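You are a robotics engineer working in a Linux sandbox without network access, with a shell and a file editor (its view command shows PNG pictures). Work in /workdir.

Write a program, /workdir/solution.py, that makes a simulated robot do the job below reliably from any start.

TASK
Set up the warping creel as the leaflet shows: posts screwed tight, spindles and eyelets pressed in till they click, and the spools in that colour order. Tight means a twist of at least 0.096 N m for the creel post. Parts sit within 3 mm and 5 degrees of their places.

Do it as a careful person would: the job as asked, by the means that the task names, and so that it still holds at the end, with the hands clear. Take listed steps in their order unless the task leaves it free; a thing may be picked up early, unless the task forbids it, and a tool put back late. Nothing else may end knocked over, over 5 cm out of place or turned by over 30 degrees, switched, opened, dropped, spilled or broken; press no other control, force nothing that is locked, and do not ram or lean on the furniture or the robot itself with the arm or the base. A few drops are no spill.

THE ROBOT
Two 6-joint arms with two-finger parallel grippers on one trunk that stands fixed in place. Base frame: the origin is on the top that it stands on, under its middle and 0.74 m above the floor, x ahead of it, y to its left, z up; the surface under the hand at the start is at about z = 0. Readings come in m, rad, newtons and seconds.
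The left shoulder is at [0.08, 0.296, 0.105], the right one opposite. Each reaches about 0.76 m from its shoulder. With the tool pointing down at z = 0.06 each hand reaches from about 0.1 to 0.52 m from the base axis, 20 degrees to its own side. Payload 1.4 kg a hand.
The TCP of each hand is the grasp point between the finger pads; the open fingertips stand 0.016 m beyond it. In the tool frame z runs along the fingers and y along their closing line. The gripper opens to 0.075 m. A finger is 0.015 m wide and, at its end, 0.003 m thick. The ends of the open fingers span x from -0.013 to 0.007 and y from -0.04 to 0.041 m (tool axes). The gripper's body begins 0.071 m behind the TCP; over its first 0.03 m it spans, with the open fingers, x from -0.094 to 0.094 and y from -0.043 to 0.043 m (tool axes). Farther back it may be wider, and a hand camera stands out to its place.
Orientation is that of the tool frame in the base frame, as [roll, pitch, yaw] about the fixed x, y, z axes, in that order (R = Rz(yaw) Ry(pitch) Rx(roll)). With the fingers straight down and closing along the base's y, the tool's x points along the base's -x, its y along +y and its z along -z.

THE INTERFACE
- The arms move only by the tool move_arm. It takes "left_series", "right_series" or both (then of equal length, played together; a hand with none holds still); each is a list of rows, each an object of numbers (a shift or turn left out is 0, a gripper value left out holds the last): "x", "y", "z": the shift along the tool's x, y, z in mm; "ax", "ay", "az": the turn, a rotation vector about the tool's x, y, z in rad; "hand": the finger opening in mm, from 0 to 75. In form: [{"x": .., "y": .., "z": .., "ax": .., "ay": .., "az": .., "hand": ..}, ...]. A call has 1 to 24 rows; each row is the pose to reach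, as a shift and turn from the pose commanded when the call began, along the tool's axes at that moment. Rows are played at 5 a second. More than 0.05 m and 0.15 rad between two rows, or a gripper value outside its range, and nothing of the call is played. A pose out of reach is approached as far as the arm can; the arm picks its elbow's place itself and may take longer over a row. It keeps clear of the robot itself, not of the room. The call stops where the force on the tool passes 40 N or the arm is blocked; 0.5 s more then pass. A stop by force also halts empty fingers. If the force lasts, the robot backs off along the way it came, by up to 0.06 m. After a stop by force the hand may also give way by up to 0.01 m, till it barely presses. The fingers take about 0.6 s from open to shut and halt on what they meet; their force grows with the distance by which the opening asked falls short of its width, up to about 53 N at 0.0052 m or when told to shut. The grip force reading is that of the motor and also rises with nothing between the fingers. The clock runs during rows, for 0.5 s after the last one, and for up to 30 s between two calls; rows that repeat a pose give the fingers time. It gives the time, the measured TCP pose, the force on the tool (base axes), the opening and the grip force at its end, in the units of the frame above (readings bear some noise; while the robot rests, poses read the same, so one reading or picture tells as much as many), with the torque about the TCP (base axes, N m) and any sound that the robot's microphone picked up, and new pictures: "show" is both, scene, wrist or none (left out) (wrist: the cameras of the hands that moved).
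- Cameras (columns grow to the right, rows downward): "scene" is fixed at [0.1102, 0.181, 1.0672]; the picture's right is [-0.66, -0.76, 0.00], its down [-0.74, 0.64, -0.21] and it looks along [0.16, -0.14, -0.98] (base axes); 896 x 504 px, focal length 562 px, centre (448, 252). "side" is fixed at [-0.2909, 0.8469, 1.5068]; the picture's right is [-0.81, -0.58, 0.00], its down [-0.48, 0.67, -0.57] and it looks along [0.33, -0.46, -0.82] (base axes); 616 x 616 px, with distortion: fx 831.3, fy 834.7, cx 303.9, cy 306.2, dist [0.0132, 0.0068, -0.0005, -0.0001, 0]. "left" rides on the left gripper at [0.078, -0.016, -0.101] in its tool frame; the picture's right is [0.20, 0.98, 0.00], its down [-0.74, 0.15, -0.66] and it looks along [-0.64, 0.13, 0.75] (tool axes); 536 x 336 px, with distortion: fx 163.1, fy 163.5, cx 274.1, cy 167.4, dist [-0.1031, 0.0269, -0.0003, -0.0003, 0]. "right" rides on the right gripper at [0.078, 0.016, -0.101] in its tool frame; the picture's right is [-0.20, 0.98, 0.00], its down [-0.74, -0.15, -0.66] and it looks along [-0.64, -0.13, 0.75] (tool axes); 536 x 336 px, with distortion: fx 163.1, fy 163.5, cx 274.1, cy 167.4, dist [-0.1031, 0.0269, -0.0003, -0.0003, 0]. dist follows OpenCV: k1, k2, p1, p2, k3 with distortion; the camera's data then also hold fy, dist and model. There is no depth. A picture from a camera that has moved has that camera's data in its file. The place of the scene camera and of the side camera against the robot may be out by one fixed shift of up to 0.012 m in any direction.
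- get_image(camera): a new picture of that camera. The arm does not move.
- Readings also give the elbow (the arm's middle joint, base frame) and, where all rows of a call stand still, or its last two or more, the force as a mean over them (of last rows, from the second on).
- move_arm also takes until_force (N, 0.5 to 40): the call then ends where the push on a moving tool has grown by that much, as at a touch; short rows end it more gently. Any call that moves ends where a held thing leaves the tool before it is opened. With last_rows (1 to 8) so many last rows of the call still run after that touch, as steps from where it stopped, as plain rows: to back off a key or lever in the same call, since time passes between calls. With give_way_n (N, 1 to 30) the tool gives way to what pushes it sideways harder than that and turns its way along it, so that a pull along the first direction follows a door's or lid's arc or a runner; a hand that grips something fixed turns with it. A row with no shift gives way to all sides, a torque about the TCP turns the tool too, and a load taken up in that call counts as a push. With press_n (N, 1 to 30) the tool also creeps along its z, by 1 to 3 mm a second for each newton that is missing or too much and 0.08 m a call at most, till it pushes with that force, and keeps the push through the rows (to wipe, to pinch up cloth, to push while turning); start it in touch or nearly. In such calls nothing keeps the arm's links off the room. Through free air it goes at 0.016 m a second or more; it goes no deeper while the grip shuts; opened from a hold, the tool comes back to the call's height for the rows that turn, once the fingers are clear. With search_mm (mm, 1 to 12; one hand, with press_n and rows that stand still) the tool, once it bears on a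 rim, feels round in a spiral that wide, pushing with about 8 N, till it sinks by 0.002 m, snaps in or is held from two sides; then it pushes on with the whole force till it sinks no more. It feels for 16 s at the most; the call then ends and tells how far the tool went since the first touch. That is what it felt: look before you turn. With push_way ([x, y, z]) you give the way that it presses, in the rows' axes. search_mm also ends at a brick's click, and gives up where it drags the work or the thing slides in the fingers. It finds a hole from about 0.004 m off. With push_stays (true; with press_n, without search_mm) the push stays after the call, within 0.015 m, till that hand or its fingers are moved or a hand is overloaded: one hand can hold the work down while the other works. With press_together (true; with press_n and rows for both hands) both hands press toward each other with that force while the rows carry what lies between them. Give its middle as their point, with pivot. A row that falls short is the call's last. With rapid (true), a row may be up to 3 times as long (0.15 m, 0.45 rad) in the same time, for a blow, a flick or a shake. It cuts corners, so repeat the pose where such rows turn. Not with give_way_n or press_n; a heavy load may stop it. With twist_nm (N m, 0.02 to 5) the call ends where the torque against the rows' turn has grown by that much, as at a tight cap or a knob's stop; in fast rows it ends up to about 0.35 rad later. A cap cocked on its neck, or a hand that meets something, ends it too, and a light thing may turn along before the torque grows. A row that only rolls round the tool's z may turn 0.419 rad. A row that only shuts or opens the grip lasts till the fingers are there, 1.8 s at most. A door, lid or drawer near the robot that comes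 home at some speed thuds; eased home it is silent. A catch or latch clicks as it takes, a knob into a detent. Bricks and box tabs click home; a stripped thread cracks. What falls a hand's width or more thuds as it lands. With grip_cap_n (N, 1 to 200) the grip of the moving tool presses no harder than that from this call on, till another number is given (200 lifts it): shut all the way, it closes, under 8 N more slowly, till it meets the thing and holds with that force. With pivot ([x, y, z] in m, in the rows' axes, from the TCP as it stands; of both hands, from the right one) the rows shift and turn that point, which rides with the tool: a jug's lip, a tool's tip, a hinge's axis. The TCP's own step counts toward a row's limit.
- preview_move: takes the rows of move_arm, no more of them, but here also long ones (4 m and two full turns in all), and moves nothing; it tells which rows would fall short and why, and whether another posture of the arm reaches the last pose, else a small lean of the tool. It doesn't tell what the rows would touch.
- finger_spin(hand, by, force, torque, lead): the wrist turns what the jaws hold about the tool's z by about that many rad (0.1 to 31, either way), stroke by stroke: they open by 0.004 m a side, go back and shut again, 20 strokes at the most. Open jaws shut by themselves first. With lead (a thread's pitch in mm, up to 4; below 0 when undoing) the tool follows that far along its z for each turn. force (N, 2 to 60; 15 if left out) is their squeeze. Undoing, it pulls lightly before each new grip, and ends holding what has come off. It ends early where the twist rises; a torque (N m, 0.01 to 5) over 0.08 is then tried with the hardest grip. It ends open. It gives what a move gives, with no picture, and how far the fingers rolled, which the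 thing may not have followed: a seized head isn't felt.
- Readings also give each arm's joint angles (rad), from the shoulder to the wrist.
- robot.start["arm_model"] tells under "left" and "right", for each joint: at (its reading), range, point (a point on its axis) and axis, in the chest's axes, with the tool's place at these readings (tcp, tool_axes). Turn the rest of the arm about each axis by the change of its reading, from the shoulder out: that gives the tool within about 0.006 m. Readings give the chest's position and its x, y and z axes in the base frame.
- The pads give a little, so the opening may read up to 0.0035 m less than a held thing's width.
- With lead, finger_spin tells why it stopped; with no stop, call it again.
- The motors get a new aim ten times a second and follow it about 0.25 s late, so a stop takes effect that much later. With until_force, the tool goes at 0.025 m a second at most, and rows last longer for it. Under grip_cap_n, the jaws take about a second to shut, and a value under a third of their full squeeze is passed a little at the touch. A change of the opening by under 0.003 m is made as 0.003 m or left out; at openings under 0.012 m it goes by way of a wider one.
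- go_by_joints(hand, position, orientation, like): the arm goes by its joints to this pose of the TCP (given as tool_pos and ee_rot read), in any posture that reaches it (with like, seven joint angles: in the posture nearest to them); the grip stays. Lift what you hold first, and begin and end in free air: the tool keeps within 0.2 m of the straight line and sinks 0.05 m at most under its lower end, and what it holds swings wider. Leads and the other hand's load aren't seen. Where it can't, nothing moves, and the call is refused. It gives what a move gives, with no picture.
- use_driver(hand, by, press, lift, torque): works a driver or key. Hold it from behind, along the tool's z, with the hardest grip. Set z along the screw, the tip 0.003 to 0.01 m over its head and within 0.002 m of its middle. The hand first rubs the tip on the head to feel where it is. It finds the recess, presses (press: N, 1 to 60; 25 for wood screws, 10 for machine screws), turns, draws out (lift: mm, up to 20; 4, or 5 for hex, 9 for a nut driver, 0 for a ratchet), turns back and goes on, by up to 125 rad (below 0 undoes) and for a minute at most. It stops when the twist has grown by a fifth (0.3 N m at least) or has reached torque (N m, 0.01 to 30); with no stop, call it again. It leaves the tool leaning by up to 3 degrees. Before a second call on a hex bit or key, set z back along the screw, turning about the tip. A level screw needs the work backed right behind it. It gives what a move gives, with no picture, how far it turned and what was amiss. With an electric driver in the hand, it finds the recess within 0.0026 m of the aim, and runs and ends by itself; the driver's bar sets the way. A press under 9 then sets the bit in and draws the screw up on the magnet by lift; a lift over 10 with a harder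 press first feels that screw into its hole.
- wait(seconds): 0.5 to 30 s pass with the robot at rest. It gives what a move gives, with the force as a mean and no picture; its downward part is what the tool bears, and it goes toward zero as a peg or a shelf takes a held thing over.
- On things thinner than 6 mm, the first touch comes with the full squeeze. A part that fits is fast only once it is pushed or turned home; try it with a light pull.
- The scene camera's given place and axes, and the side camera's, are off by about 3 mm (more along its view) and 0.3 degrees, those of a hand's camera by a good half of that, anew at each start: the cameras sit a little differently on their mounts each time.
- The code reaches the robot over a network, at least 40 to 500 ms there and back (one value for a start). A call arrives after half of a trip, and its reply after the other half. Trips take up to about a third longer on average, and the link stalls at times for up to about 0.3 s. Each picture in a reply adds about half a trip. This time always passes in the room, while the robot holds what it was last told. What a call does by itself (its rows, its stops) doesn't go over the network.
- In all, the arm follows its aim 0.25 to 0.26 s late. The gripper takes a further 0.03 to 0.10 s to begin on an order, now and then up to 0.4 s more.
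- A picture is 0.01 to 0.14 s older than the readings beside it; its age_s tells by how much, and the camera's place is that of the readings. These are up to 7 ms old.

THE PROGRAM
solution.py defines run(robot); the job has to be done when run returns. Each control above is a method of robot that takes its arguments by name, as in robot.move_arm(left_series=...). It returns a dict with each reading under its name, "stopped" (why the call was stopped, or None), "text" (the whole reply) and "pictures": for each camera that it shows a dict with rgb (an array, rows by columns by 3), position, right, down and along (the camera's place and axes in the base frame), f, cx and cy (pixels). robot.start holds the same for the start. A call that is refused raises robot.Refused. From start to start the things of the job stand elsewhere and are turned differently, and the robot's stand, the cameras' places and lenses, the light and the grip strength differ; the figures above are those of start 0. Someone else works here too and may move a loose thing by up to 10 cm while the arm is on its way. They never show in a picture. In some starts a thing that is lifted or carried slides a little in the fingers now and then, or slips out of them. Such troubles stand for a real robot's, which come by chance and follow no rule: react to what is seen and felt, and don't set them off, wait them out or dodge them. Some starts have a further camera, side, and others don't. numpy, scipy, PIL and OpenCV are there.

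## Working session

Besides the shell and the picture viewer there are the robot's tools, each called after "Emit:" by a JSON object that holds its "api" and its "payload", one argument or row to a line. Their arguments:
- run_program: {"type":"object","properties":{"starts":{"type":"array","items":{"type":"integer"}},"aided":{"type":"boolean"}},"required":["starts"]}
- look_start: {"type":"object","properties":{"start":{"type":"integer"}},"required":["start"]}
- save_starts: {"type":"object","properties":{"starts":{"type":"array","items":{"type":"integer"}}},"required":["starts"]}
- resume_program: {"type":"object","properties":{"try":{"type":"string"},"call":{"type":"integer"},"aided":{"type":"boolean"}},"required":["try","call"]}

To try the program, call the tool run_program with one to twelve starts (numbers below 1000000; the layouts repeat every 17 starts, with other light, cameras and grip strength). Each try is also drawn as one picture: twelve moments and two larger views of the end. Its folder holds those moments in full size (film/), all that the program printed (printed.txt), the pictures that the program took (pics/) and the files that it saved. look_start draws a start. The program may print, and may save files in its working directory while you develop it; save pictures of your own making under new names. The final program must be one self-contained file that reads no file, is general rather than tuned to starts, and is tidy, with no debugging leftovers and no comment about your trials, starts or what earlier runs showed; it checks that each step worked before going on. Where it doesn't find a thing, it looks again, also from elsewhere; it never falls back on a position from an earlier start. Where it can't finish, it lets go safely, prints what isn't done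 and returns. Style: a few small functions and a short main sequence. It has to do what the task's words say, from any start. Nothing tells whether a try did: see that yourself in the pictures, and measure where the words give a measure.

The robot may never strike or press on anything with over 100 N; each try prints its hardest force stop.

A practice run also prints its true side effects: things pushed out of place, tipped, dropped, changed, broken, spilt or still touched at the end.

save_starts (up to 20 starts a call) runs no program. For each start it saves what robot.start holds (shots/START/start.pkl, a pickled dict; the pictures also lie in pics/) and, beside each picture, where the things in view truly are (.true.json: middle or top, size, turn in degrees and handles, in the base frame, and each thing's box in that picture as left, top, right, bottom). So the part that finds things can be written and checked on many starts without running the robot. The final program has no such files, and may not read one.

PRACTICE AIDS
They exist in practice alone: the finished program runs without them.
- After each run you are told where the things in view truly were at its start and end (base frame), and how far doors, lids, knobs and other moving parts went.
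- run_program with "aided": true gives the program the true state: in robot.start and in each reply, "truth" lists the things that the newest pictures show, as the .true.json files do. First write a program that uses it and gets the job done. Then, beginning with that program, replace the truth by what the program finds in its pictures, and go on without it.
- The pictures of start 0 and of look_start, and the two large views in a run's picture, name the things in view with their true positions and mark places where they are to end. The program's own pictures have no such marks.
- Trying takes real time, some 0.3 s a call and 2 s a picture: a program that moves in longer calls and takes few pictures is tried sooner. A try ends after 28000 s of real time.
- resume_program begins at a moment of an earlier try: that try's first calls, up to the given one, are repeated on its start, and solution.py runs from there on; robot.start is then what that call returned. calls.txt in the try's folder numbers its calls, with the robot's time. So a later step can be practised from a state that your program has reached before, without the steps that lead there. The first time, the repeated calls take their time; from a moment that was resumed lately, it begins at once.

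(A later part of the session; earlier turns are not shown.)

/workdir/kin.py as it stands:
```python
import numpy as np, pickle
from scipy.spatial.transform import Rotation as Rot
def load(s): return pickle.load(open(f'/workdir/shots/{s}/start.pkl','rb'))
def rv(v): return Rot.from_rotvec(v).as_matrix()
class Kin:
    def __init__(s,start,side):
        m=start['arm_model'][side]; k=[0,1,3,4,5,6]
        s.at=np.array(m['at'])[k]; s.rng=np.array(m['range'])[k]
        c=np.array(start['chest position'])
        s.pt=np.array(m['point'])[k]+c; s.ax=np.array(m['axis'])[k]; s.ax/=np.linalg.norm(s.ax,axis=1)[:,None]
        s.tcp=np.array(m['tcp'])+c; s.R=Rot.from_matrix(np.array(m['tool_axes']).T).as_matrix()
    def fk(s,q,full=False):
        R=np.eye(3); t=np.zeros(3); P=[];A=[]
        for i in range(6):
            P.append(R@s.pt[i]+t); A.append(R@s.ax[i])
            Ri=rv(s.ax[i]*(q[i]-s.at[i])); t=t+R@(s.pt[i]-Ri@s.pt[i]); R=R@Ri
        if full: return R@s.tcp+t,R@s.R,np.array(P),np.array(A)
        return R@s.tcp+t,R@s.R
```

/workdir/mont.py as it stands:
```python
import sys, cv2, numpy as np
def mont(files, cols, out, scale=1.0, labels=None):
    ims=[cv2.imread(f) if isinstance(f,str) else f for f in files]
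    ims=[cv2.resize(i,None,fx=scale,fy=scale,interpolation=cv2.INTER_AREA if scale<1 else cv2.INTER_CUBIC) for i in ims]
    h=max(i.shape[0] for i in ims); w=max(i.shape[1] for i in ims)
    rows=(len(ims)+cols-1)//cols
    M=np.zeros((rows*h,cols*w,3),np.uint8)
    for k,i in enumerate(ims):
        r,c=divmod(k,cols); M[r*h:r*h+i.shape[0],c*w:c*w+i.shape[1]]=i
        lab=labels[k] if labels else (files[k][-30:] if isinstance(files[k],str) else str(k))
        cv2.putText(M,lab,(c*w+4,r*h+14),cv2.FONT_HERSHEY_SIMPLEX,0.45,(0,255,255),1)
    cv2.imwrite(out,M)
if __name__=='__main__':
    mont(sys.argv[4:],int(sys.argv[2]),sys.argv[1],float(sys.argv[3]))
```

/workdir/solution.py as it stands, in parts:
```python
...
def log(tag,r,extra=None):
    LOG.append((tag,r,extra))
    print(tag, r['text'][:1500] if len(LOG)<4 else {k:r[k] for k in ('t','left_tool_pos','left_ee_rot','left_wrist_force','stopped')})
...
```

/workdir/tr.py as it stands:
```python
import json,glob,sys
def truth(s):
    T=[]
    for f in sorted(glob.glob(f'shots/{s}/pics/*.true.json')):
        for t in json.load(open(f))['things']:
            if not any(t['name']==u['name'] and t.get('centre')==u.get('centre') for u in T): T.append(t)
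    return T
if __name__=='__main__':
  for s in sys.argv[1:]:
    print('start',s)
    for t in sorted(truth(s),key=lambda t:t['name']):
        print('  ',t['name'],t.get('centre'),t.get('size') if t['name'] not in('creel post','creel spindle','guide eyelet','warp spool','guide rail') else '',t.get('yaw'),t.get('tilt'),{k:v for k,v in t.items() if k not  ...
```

View /workdir/v/a.png

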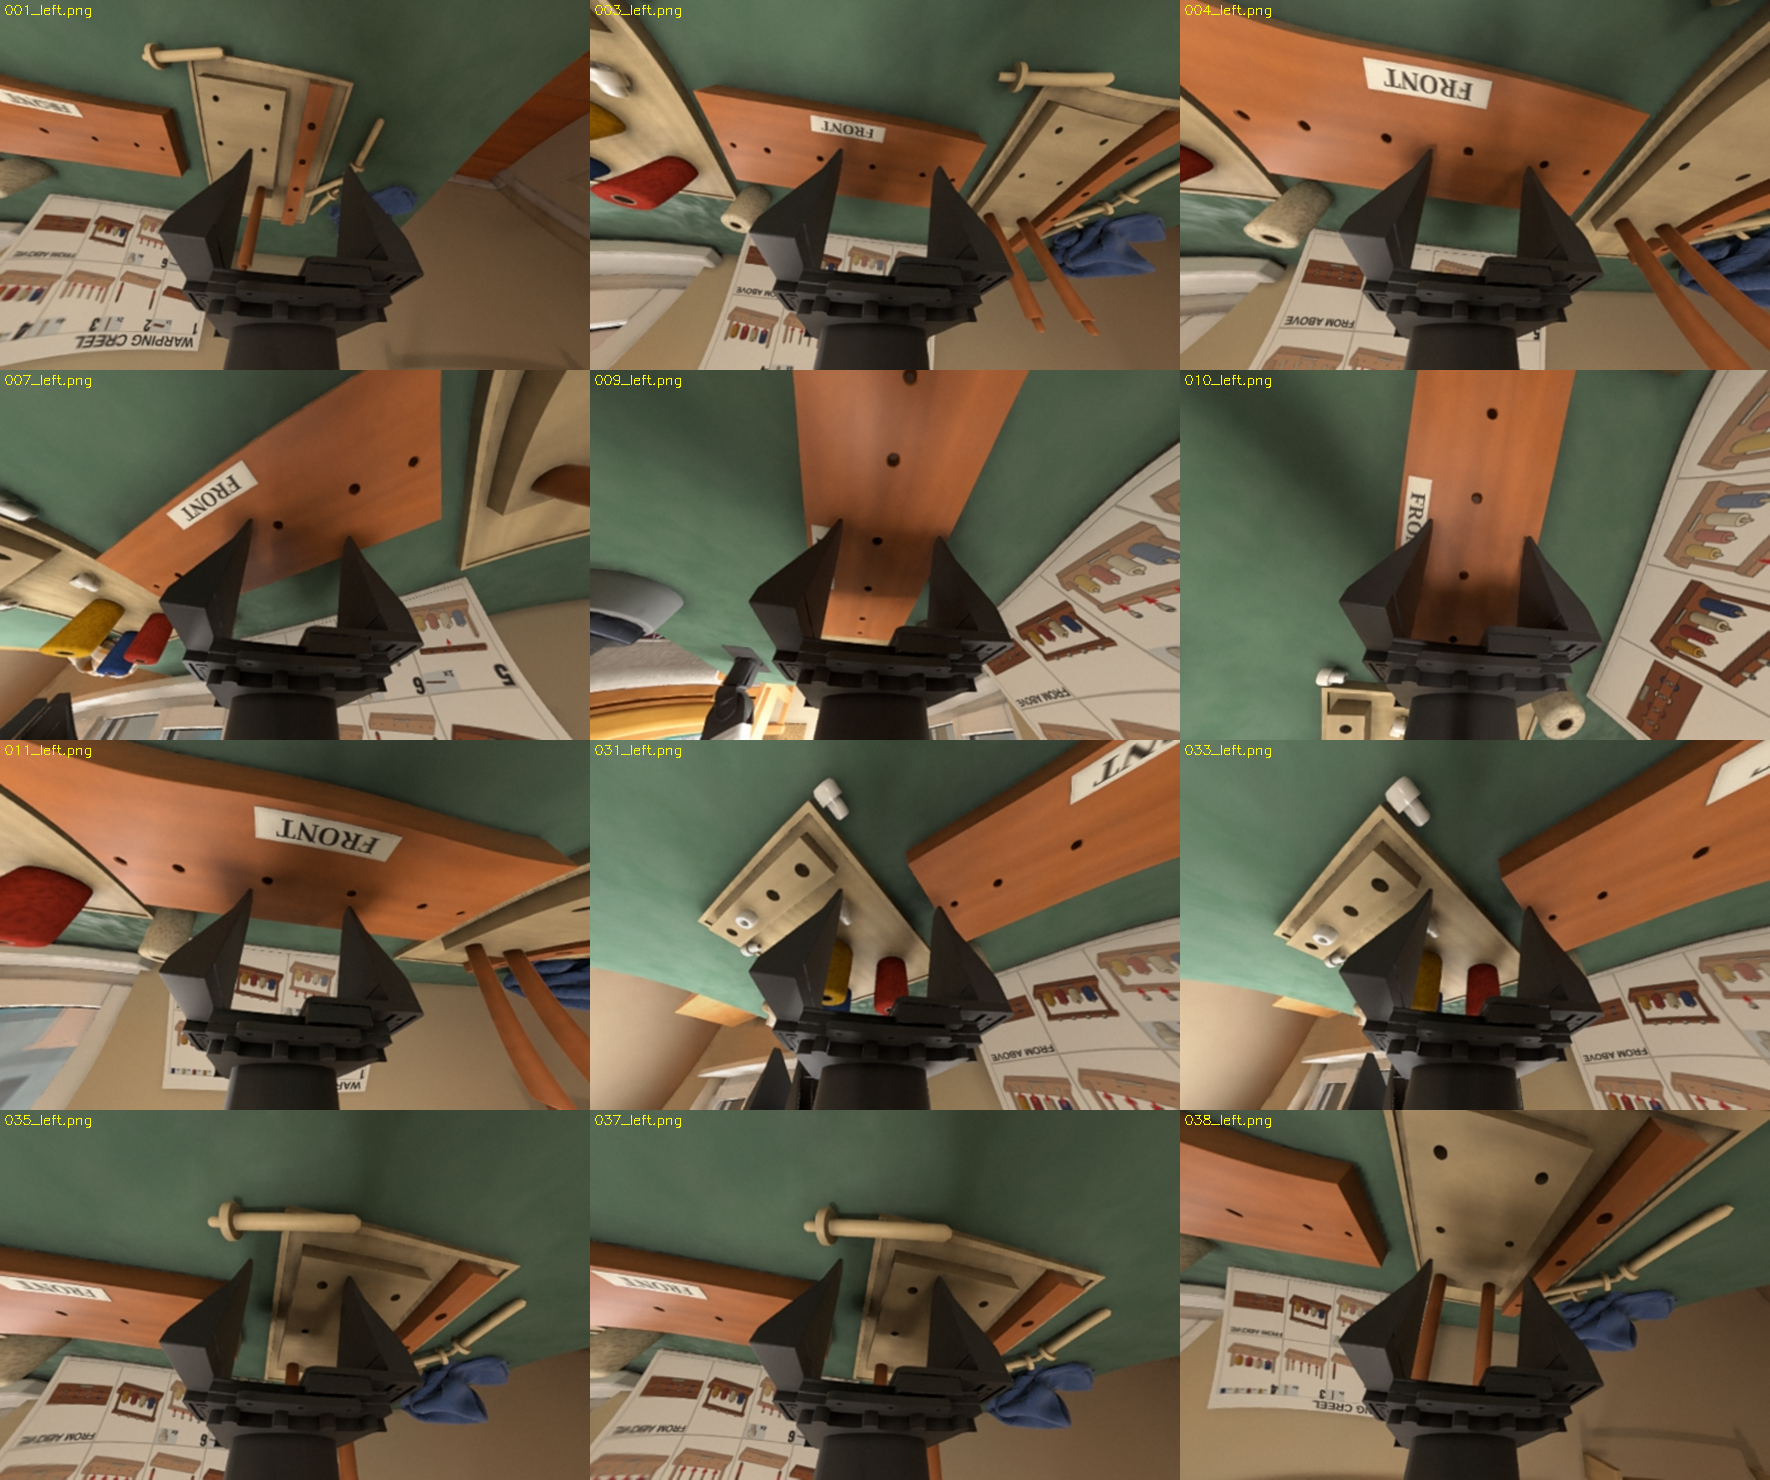

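```bash
cd /workdir; cat > cam.py <<'E'
import numpy as np, cv2, pickle
from scipy.spatial.transform import Rotation as Rot
class Cam:
    def __init__(s,p):
        s.rgb=p['rgb']; s.p=np.array(p['position'],float)
        s.R=Rot.from_matrix(np.array([p['right'],p['down'],p['along']],float).T).as_matrix()
        s.K=np.array([[p['f'],0,p['cx']],[0,p.get('fy',p['f']),p['cy']],[0,0,1.]]); s.d=np.array(p.get('dist',[0,0,0,0,0]),float)
    def proj(s,X):
        X=(np.asarray(X,float)-s.p)@s.R; x=X[...,0]/X[...,2]; y=X[...,1]/X[...,2]; r=x*x+y*y; k1,k2,p1,p2,k3=s.d
        g=1+r*(k1+r*(k2+r*k3)); u=x*g+2*p1*x*y+p2*(r+2*x*x); v=y*g+p1*(r+2*y*y)+2*p2*x*y
        return np.stack([u*s.K[0,0]+s.K[0,2],v*s.K[1,1]+s.K[1,2]],-1)
    def ray(s,uv):
        uv=np.asarray(uv,float); n=cv2.undistortPointsIter(uv.reshape(-1,1,2),s.K,s.d,None,None,(3,50,1e-9)).reshape(-1,2)
        d=np.c_[n,np.ones(len(n))]@s.R.T; return (d/np.linalg.norm(d,axis=1)[:,None]).reshape(uv.shape[:-1]+(3,))
    def hit(s,uv,z):
        d=s.ray(uv); return s.p+d*((z-s.p[2])/d[...,2])[...,None]
    def ortho(s,x0,x1,y0,y1,z,res):
        xs=np.arange(x1,x0,-res); ys=np.arange(y1,y0,-res)
        X=np.stack(np.broadcast_arrays(xs[:,None],ys[None,:],z),-1); uv=s.proj(X).astype(np.float32)
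        uv[((X-s.p)@s.R)[...,2]<0.01]=-10
        return cv2.remap(s.rgb,uv[...,0],uv[...,1],cv2.INTER_CUBIC)
def save(f,rgb,k=1): cv2.imwrite(f,cv2.resize(rgb[...,::-1].copy(),None,fx=k,fy=k,interpolation=cv2.INTER_CUBIC))
E
python3 - <<'E'
from cam import *
from kin import load
import tr
np.set_printoptions(precision=4,suppress=True,linewidth=150)
ims=[]
for st in (2,7,9,16,11,13):
    d=load(st); c=Cam(d['pictures']['scene'])
    r=[t for t in tr.truth(st) if t['name']=='creel post'][0]['centre']
    by=min(t['centre'][1] for t in tr.truth(st) if t['name']=='creel post')-0.24; bx=r[0]-0.065
    o=c.ortho(bx-0.1,bx+0.1,by-0.2,by+0.2,0.034,0.0005); ims.append(o)
    g=cv2.GaussianBlur(o[...,0].astype(np.float32),(0,0),3)
    dark=(g<0.6*cv2.GaussianBlur(g,(0,0),15)).astype(np.uint8); dark[:160]=0; dark[240:]=0
    n,l,s,cen=cv2.connectedComponentsWithStats(dark)
    P=np.array([(0.1-y*0.0005,0.2-x*0.0005) for (x,y),a in zip(cen[1:],s[1:,4]) if a<600]); P=P[np.argsort(P[:,1])]
    print(st,(P-P.mean(0))[:,1],P.mean(0))
save('v/a.png',np.vstack([np.hstack(ims[i:i+2]) for i in (0,2,4)]))
E
```

```text
2 [-0.1426 -0.0994 -0.0335  0.033   0.0996  0.1429] [ 0.0017 -0.0005]
7 [-0.1697 -0.1259 -0.0599  0.0063  0.0723  0.1152  0.1617] [0.0012 0.0264]
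9 [-0.1905 -0.1472 -0.0807 -0.0144  0.0518  0.0953  0.14    0.1458] [0.     0.0453]
16 [-0.1003 -0.1002 -0.1    -0.1    -0.0771 -0.0332  0.0335  0.0996  0.1671  0.2105] [-0.0015 -0.0614]
11 [-0.1432 -0.1001 -0.0334  0.0334  0.0999  0.1434] [-0.0041  0.0027]
13 [-0.1853 -0.1629 -0.1198 -0.0538  0.0121  0.0783  0.1212  0.1421  0.1681] [0.0042 0.0261]
```

View /workdir/v/a.png

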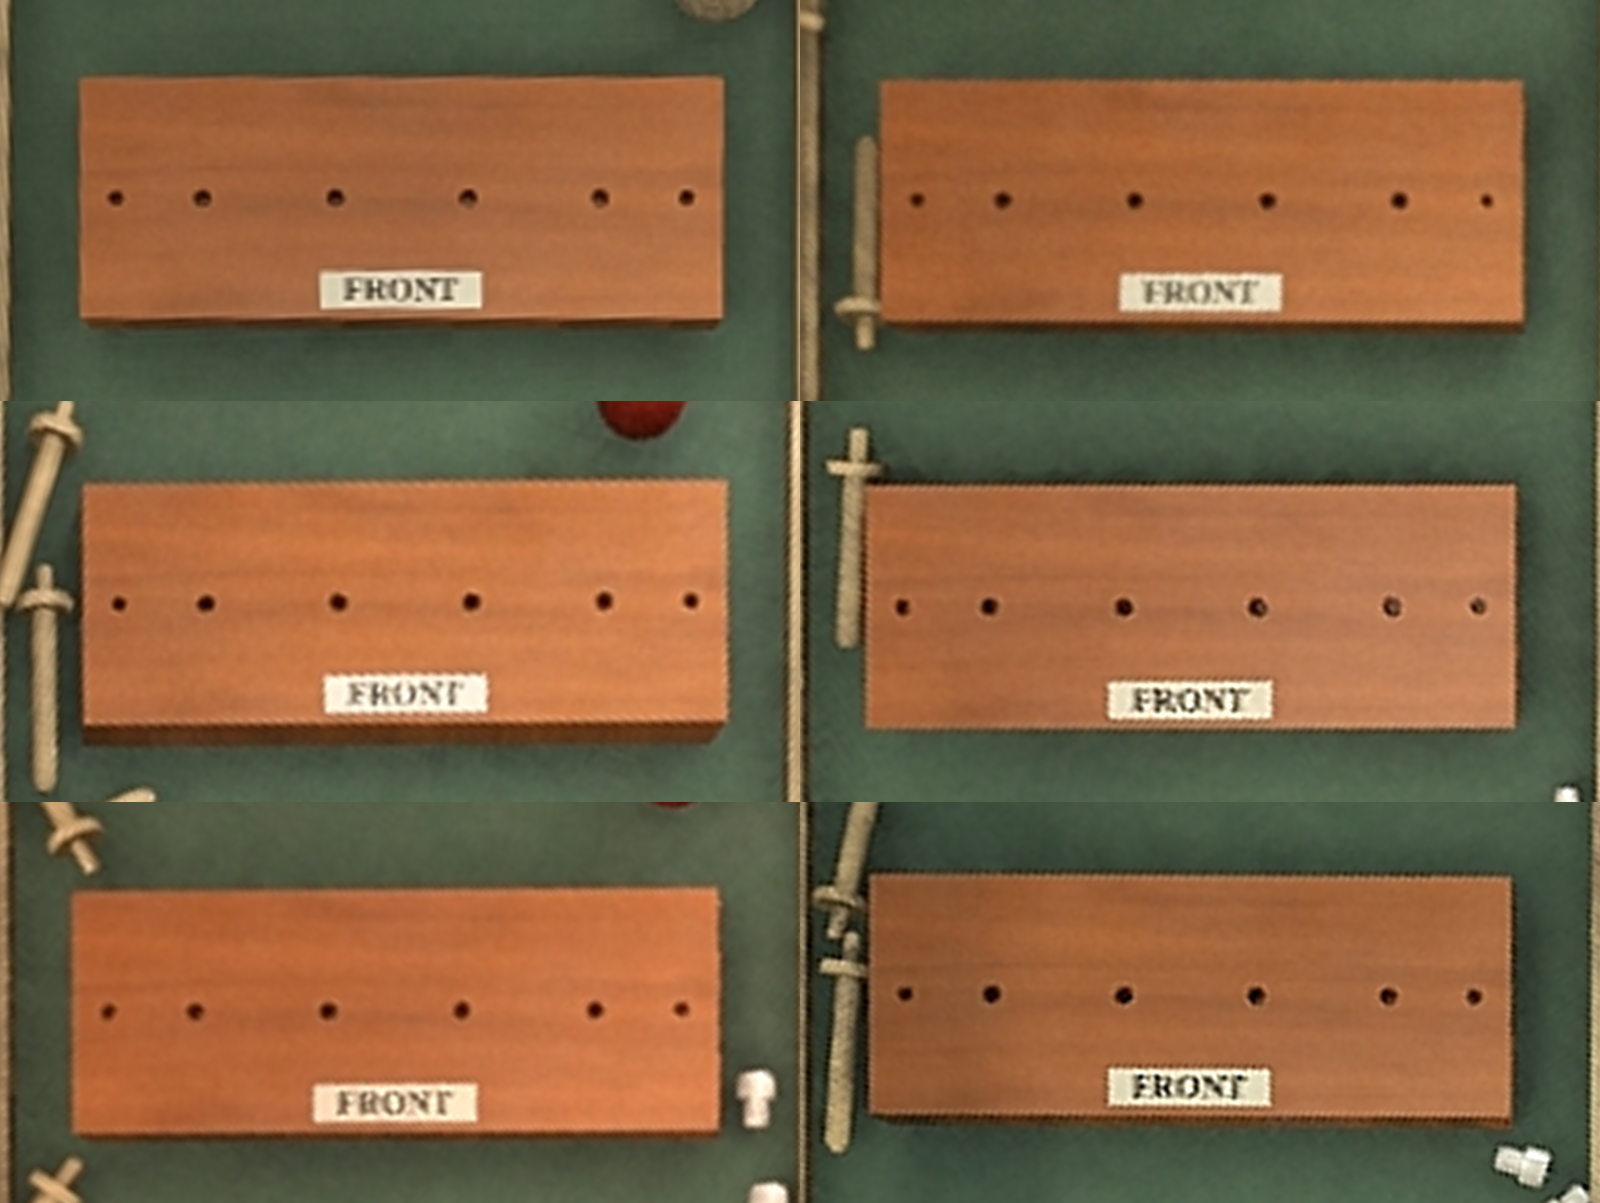

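```bash
cd /workdir; python3 tr.py 11 12 13 14 15 16 | grep -v towel; python3 - <<'E'
from cam import *
from kin import load
import tr
ims=[]
for st in (0,1,2,4,5,6,7,8,9,10,11,12,13,14,15,16):
    d=load(st); c=Cam(d['pictures']['scene'])
    r=[t for t in tr.truth(st) if t['name']=='guide rail'][0]['centre']
    by=r[1]-0.376; bx=r[0]-0.02
    o=c.ortho(bx-0.22,bx+0.22,by-0.48,by+0.56,0.012,0.00115).copy(); cv2.putText(o,str(st),(5,25),0,0.9,(255,255,0),2); ims.append(o[:382,:904])
save('v/a.png',np.vstack([np.hstack(ims[i:i+2]) for i in (0,2,4,6)]))
save('v/b.png',np.vstack([np.hstack(ims[i:i+2]) for i in (8,10,12,14)]))
E
```

```text
start 11
   creel post [0.402, 0.39, 0.104]  -90.0 0 
   creel post [0.402, 0.46, 0.104]  -90.0 0 
   creel spindle [0.221, 0.345, 0.017]  -36.0 85 
   creel spindle [0.199, 0.425, 0.021]  -79.0 98 
   creel spindle [0.461, 0.332, 0.016]  -4.0 87 
   creel spindle [0.382, 0.586, 0.016]  78.0 87 
   guide eyelet [0.28, -0.123, 0.017]  144.0 90 
   guide eyelet [0.295, -0.028, 0.009]  92.0 90 
   guide eyelet [0.271, -0.187, 0.018]  92.0 90 
   guide eyelet [0.239, -0.034, 0.01]  178.0 90 
   guide rail [0.357, 0.526, 0.018]  0.0 0 
   warp spool [0.392, -0.24, 0.044]  -73.0 0 
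   warp spool [0.354, -0.119, 0.044]  -149.0 0 
   warp spool [0.469, 0.013, 0.036]  168.0 0 
   warp spool [0.442, -0.146, 0.044]  20.0 0 
start 12
   creel post [0.352, 0.59, 0.104]  -90.0 0 
   creel post [0.352, 0.66, 0.104]  -90.0 0 
   creel spindle [0.196, 0.822, 0.011]  -66.0 95 
   creel spindle [0.362, 0.781, 0.015]  171.0 101 
   creel spindle [0.285, 0.786, 0.017]  81.0 86 
   creel spindle [0.12, 0.639, 0.016]  136.0 87 
   guide eyelet [0.407, -0.032, 0.017]  56.0 74 
   guide eyelet [0.17, 0.145, 0.022]  -126.0 95 
   guide eyelet [0.182, 0.017, 0.025]  -90.0 0 
   guide eyelet [0.265, 0.031, 0.018]  139.0 90 
   guide rail [0.307, 0.726, 0.018]  0.0 0 
   warp spool [0.36, 0.043, 0.044]  -149.0 0 
   warp spool [0.413, 0.192, 0.036]  159.0 0 
   warp spool [0.355, 0.119, 0.044]  72.0 0 
   warp spool [0.28, -0.028, 0.044]  -2.0 0 
start 13
   creel post [0.352, 0.39, 0.104]  -90.0 0 
   creel post [0.352, 0.46, 0.104]  -90.0 0 
   creel spindle [0.415, 0.451, 0.019]  -50.0 95 
   creel spindle [0.373, 0.324, 0.011]  -108.0 95 
   creel spindle [0.268, 0.33, 0.011]  -104.0 95 
   creel spindle [0.262, 0.46, 0.067]  -90.0 0 
   guide eyelet [0.184, -0.038, 0.009]  -132.0 90 
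   guide eyelet [0.247, -0.241, 0.017]  49.0 74 
   guide eyelet [0.208, -0.015, 0.009]  -16.0 90 
   guide eyelet [0.339, -0.253, 0.017]  88.0 90 
   guide rail [0.307, 0.526, 0.018]  0.0 0 
   spindle board [0.307, 0.46, 0.014] [0.22, 0.33, 0.028] -90.0 0 
   warp spool [0.362, -0.205, 0.044]  -90.0 0 
   warp spool [0.279, -0.129, 0.044]  2.0 0 
   warp spool [0.359, -0.079, 0.044]  109.0 0 
   warp spool [0.267, -0.205, 0.044]  -90.0 0 
start 14
   creel post [0.352, 0.54, 0.104]  -90.0 0 
   creel post [0.352, 0.61, 0.104]  -90.0 0 
   creel spindle [0.232, 0.764, 0.011]  -95.0 95 
   creel spindle [0.303, 0.752, 0.016]  31.0 87 
   creel spindle [0.124, 0.591, 0.011]  -176.0 95 
   creel spindle [0.436, 0.544, 0.02]  -61.0 93 
   guide eyelet [0.317, -0.098, 0.018]  19.0 90 
   guide eyelet [0.214, 0.144, 0.01]  -128.0 90 
   guide eyelet [0.204, -0.083, 0.018]  -87.0 90 
   guide eyelet [0.209, 0.005, 0.018]  -91.0 90 
   guide rail [0.307, 0.676, 0.018]  0.0 0 
   warp spool [0.329, -0.039, 0.044]  86.0 0 
   warp spool [0.266, 0.031, 0.044]  -94.0 0 
   warp spool [0.36, 0.055, 0.044]  128.0 0 
   warp spool [0.26, -0.059, 0.044]  -94.0 0 
start 15
   creel post [0.352, 0.59, 0.104]  -90.0 0 
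   creel post [0.352, 0.66, 0.104]  -90.0 0 
   creel spindle [0.417, 0.635, 0.019]  -60.0 95 
   creel spindle [0.228, 0.784, 0.016]  75.0 87 
   creel spindle [0.096, 0.584, 0.011]  -18.0 95 
   creel spindle [0.387, 0.782, 0.018]  153.0 104 
   guide eyelet [0.217, 0.141, 0.018]  -79.0 64 
   guide eyelet [0.196, 0.066, 0.025]  -85.0 0 
   guide eyelet [0.23, 0.085, 0.017]  48.0 90 
   guide eyelet [0.24, -0.026, 0.017]  5.0 90 
   guide rail [0.307, 0.726, 0.018]  0.0 0 
   warp spool [0.361, 0.02, 0.044]  56.0 0 
   warp spool [0.279, 0.095, 0.044]  -85.0 0 
   warp spool [0.401, 0.119, 0.044]  -41.0 0 
   warp spool [0.287, 0.005, 0.044]  -85.0 0 
start 16
   creel post [0.402, 0.44, 0.104]  -90.0 0 
   creel post [0.402, 0.51, 0.104]  -90.0 0 
   creel spindle [0.371, 0.374, 0.011]  -94.0 95 
   creel spindle [0.348, 0.635, 0.011]  61.0 95 
   creel spindle [0.494, 0.481, 0.017]  -93.0 93 
   creel spindle [0.197, 0.389, 0.017]  -37.0 103 
   guide eyelet [0.27, -0.15, 0.017]  69.0 90 
   guide eyelet [0.3, -0.086, 0.018]  76.0 90 
   guide eyelet [0.329, -0.195, 0.017]  99.0 74 
   guide eyelet [0.231, 0.016, 0.01]  -3.0 90 
   guide rail [0.359, 0.566, 0.018]  -174.0 0 
   warp spool [0.412, -0.155, 0.044]  -90.0 0 
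   warp spool [0.329, -0.038, 0.044]  -96.0 0 
   warp spool [0.431, -0.057, 0.044]  71.0 0 
   warp spool [0.317, -0.155, 0.044]  -90.0 0 
```

View /workdir/v/b.png

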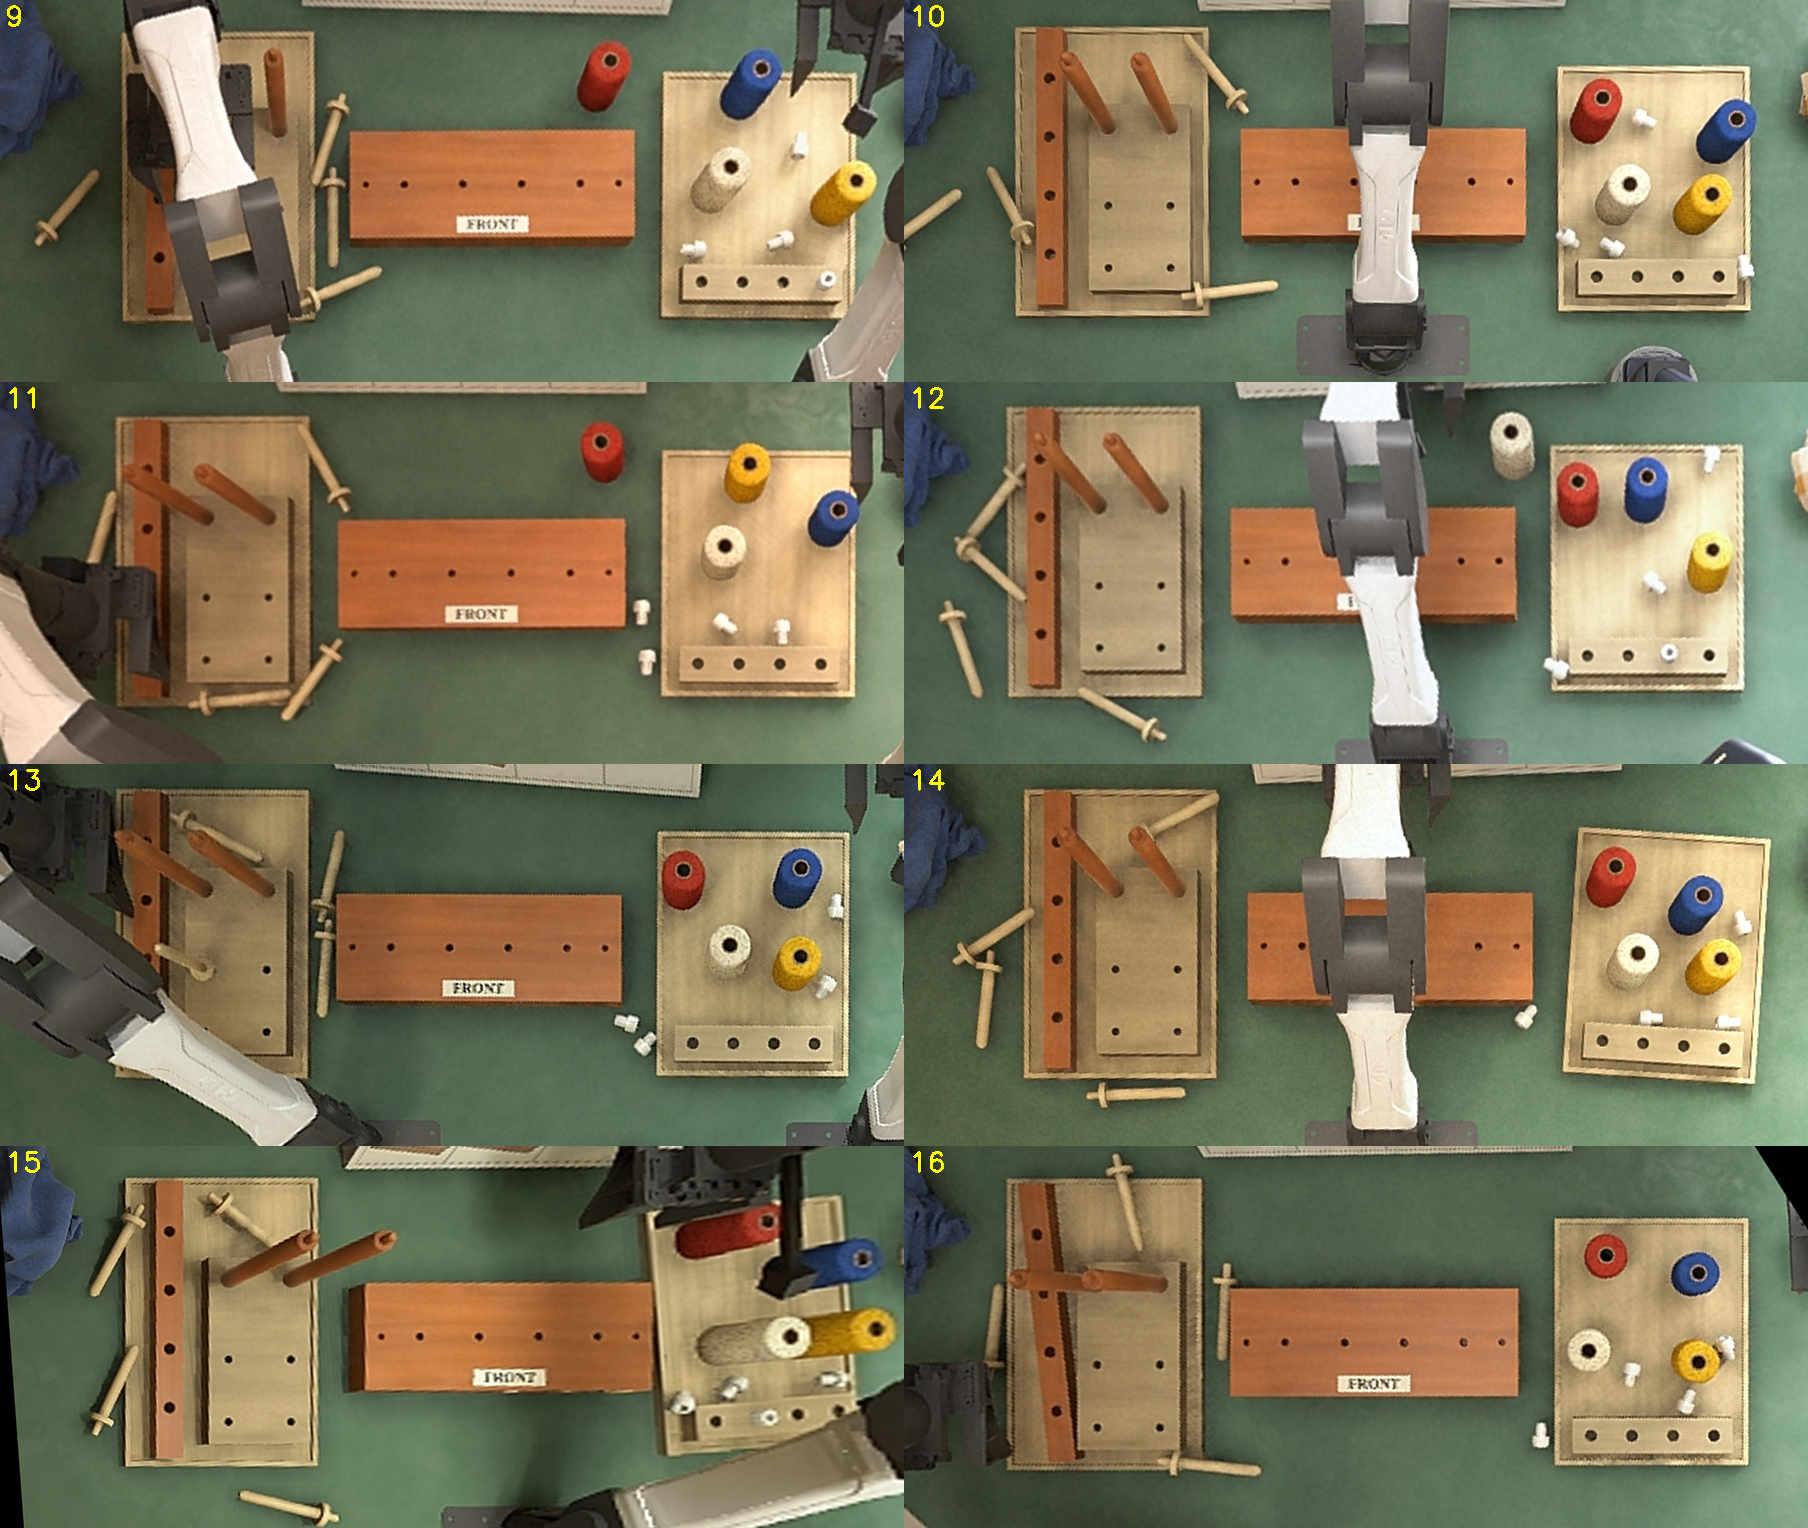

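```bash
cd /workdir; cat > ov.py <<'E'
from cam import *
def seg(a,b,n=20): return np.linspace(a,b,n)
def rect(c,sx,sy,z):
    P=[np.array([c[0]+i*sx/2,c[1]+j*sy/2,z]) for i,j in((-1,-1),(1,-1),(1,1),(-1,1))]
    return [seg(P[i],P[(i+1)%4],60) for i in range(4)]
def circ(c,r,n=24):
    a=np.linspace(0,2*np.pi,n); return np.array(c)+r*np.c_[np.cos(a),np.sin(a),0*a]
def draw(c,curves,k=2,col=(0,255,255),im=None):
    if im is None: im=cv2.resize(c.rgb,None,fx=k,fy=k,interpolation=cv2.INTER_CUBIC)
    for X in curves:
        L=(X-c.p)@c.R; ok=L[:,2]>0.35*np.linalg.norm(L,axis=1)
        if ok.sum()<2: continue
        uv=(c.proj(X[ok])+0.5)*k-0.5
        cv2.polylines(im,[np.round(uv*16).astype(np.int32)],False,col,1,cv2.LINE_AA,4)
    return im
def base(b):
    return rect(b,0.12,0.32,0.034)+rect((b[0]-0.046,b[1]),0.018,0.08,0.034)+[circ((b[0],b[1]+y,0.034),0.004) for y in(-.142,-.099,-.033,.033,.099,.142)]
E
python3 - <<'E'
from ov import *
from mont import mont
L=pickle.load(open('runs/002_start2/log.pkl','rb'))
ims=[]
for i,(t,r,e) in enumerate(L):
    if 'left' in r['pictures'] and i in(1,3,4,7,9,10,27,28,32):
        c=Cam(r['pictures']['left']); ims.append(draw(c,base((0.337,0.15))+rect((0.357,0.46),0.33,0.22,0.012)+rect((0.337,-0.16),0.28,0.22,0.012),1.15)[...,::-1])
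mont(ims,3,'v/a.png')
E
```

```text
(no output)
```

View /workdir/v/a.png

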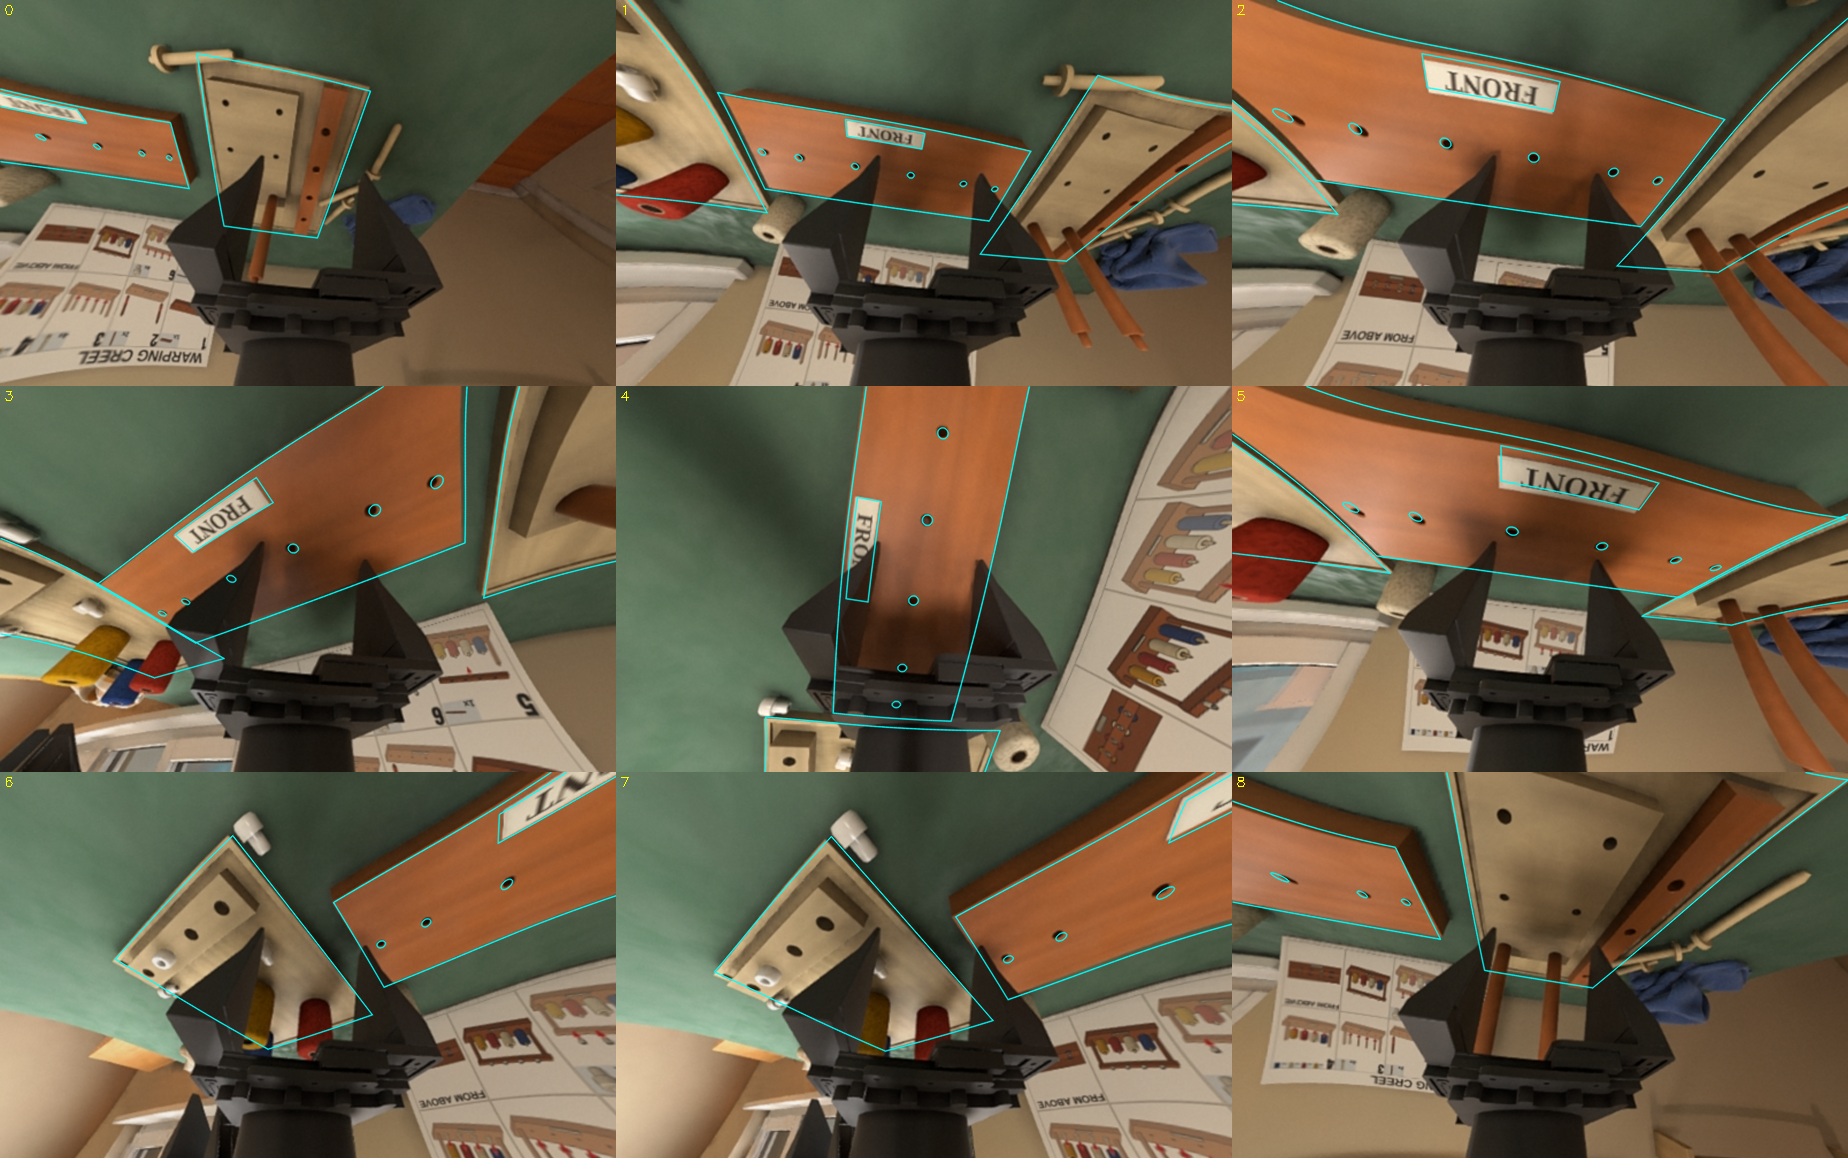

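```bash
cd /workdir; python3 - <<'E'
from ov import *
from mont import mont
from kin import load
import tr
ims=[];lab=[]
for st in (0,1,5,6,10,12,14,15,9,8,13,7):
    d=load(st)
    r=[t for t in tr.truth(st) if t['name']=='guide rail'][0]['centre']
    by=r[1]-0.376; bx=r[0]-0.02
    c=Cam(d['pictures']['left']); ims.append(draw(c,base((bx,by))+rect((bx+.02,by+.31),0.33,0.22,0.012)+rect((bx,by-.31),0.28,0.22,0.012),1.1)[...,::-1]); lab.append(str(st))
    p=d['pictures']['left']; print(st,p['f'],p['cx'],p['cy'],p['dist'],p['rgb'].shape, (c.p-d['left_tool_pos'])@Rot.from_euler('xyz',d['left_ee_rot']).as_matrix())
mont(ims,3,'v/a.png',labels=lab)
E
```

```text
0 163.1 274.1 167.4 [-0.1031  0.0269 -0.0003 -0.0003  0.    ] (336, 536, 3) [ 0.07748342 -0.01553002 -0.10064496]
1 163.1 274.1 167.4 [-0.1031  0.0269 -0.0003 -0.0003  0.    ] (336, 536, 3) [ 0.0775755  -0.01559139 -0.10074716]
5 163.1 274.1 167.4 [-0.1031  0.0269 -0.0003 -0.0003  0.    ] (336, 536, 3) [ 0.07833786 -0.01614187 -0.10081745]
6 163.1 274.1 167.4 [-0.1031  0.0269 -0.0003 -0.0003  0.    ] (336, 536, 3) [ 0.07743023 -0.01662449 -0.10113904]
10 163.1 274.1 167.4 [-0.1031  0.0269 -0.0003 -0.0003  0.    ] (336, 536, 3) [ 0.07764074 -0.01574706 -0.10081446]
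12 163.1 274.1 167.4 [-0.1031  0.0269 -0.0003 -0.0003  0.    ] (336, 536, 3) [ 0.07773814 -0.01524624 -0.10100041]
14 163.1 274.1 167.4 [-0.1031  0.0269 -0.0003 -0.0003  0.    ] (336, 536, 3) [ 0.07814705 -0.01544427 -0.10073362]
15 163.1 274.1 167.4 [-0.1031  0.0269 -0.0003 -0.0003  0.    ] (336, 536, 3) [ 0.07800697 -0.01554723 -0.10093189]
9 163.1 274.1 167.4 [-0.1031  0.0269 -0.0003 -0.0003  0.    ] (336, 536, 3) [ 0.07767366 -0.01709421 -0.1011619 ]
8 163.1 274.1 167.4 [-0.1031  0.0269 -0.0003 -0.0003  0.    ] (336, 536, 3) [ 0.07728772 -0.01593307 -0.10122789]
13 163.1 274.1 167.4 [-0.1031  0.0269 -0.0003 -0.0003  0.    ] (336, 536, 3) [ 0.0780675  -0.01623077 -0.10115116]
7 163.1 274.1 167.4 [-0.1031  0.0269 -0.0003 -0.0003  0.    ] (336, 536, 3) [ 0.07703041 -0.01681187 -0.1005364 ]
```

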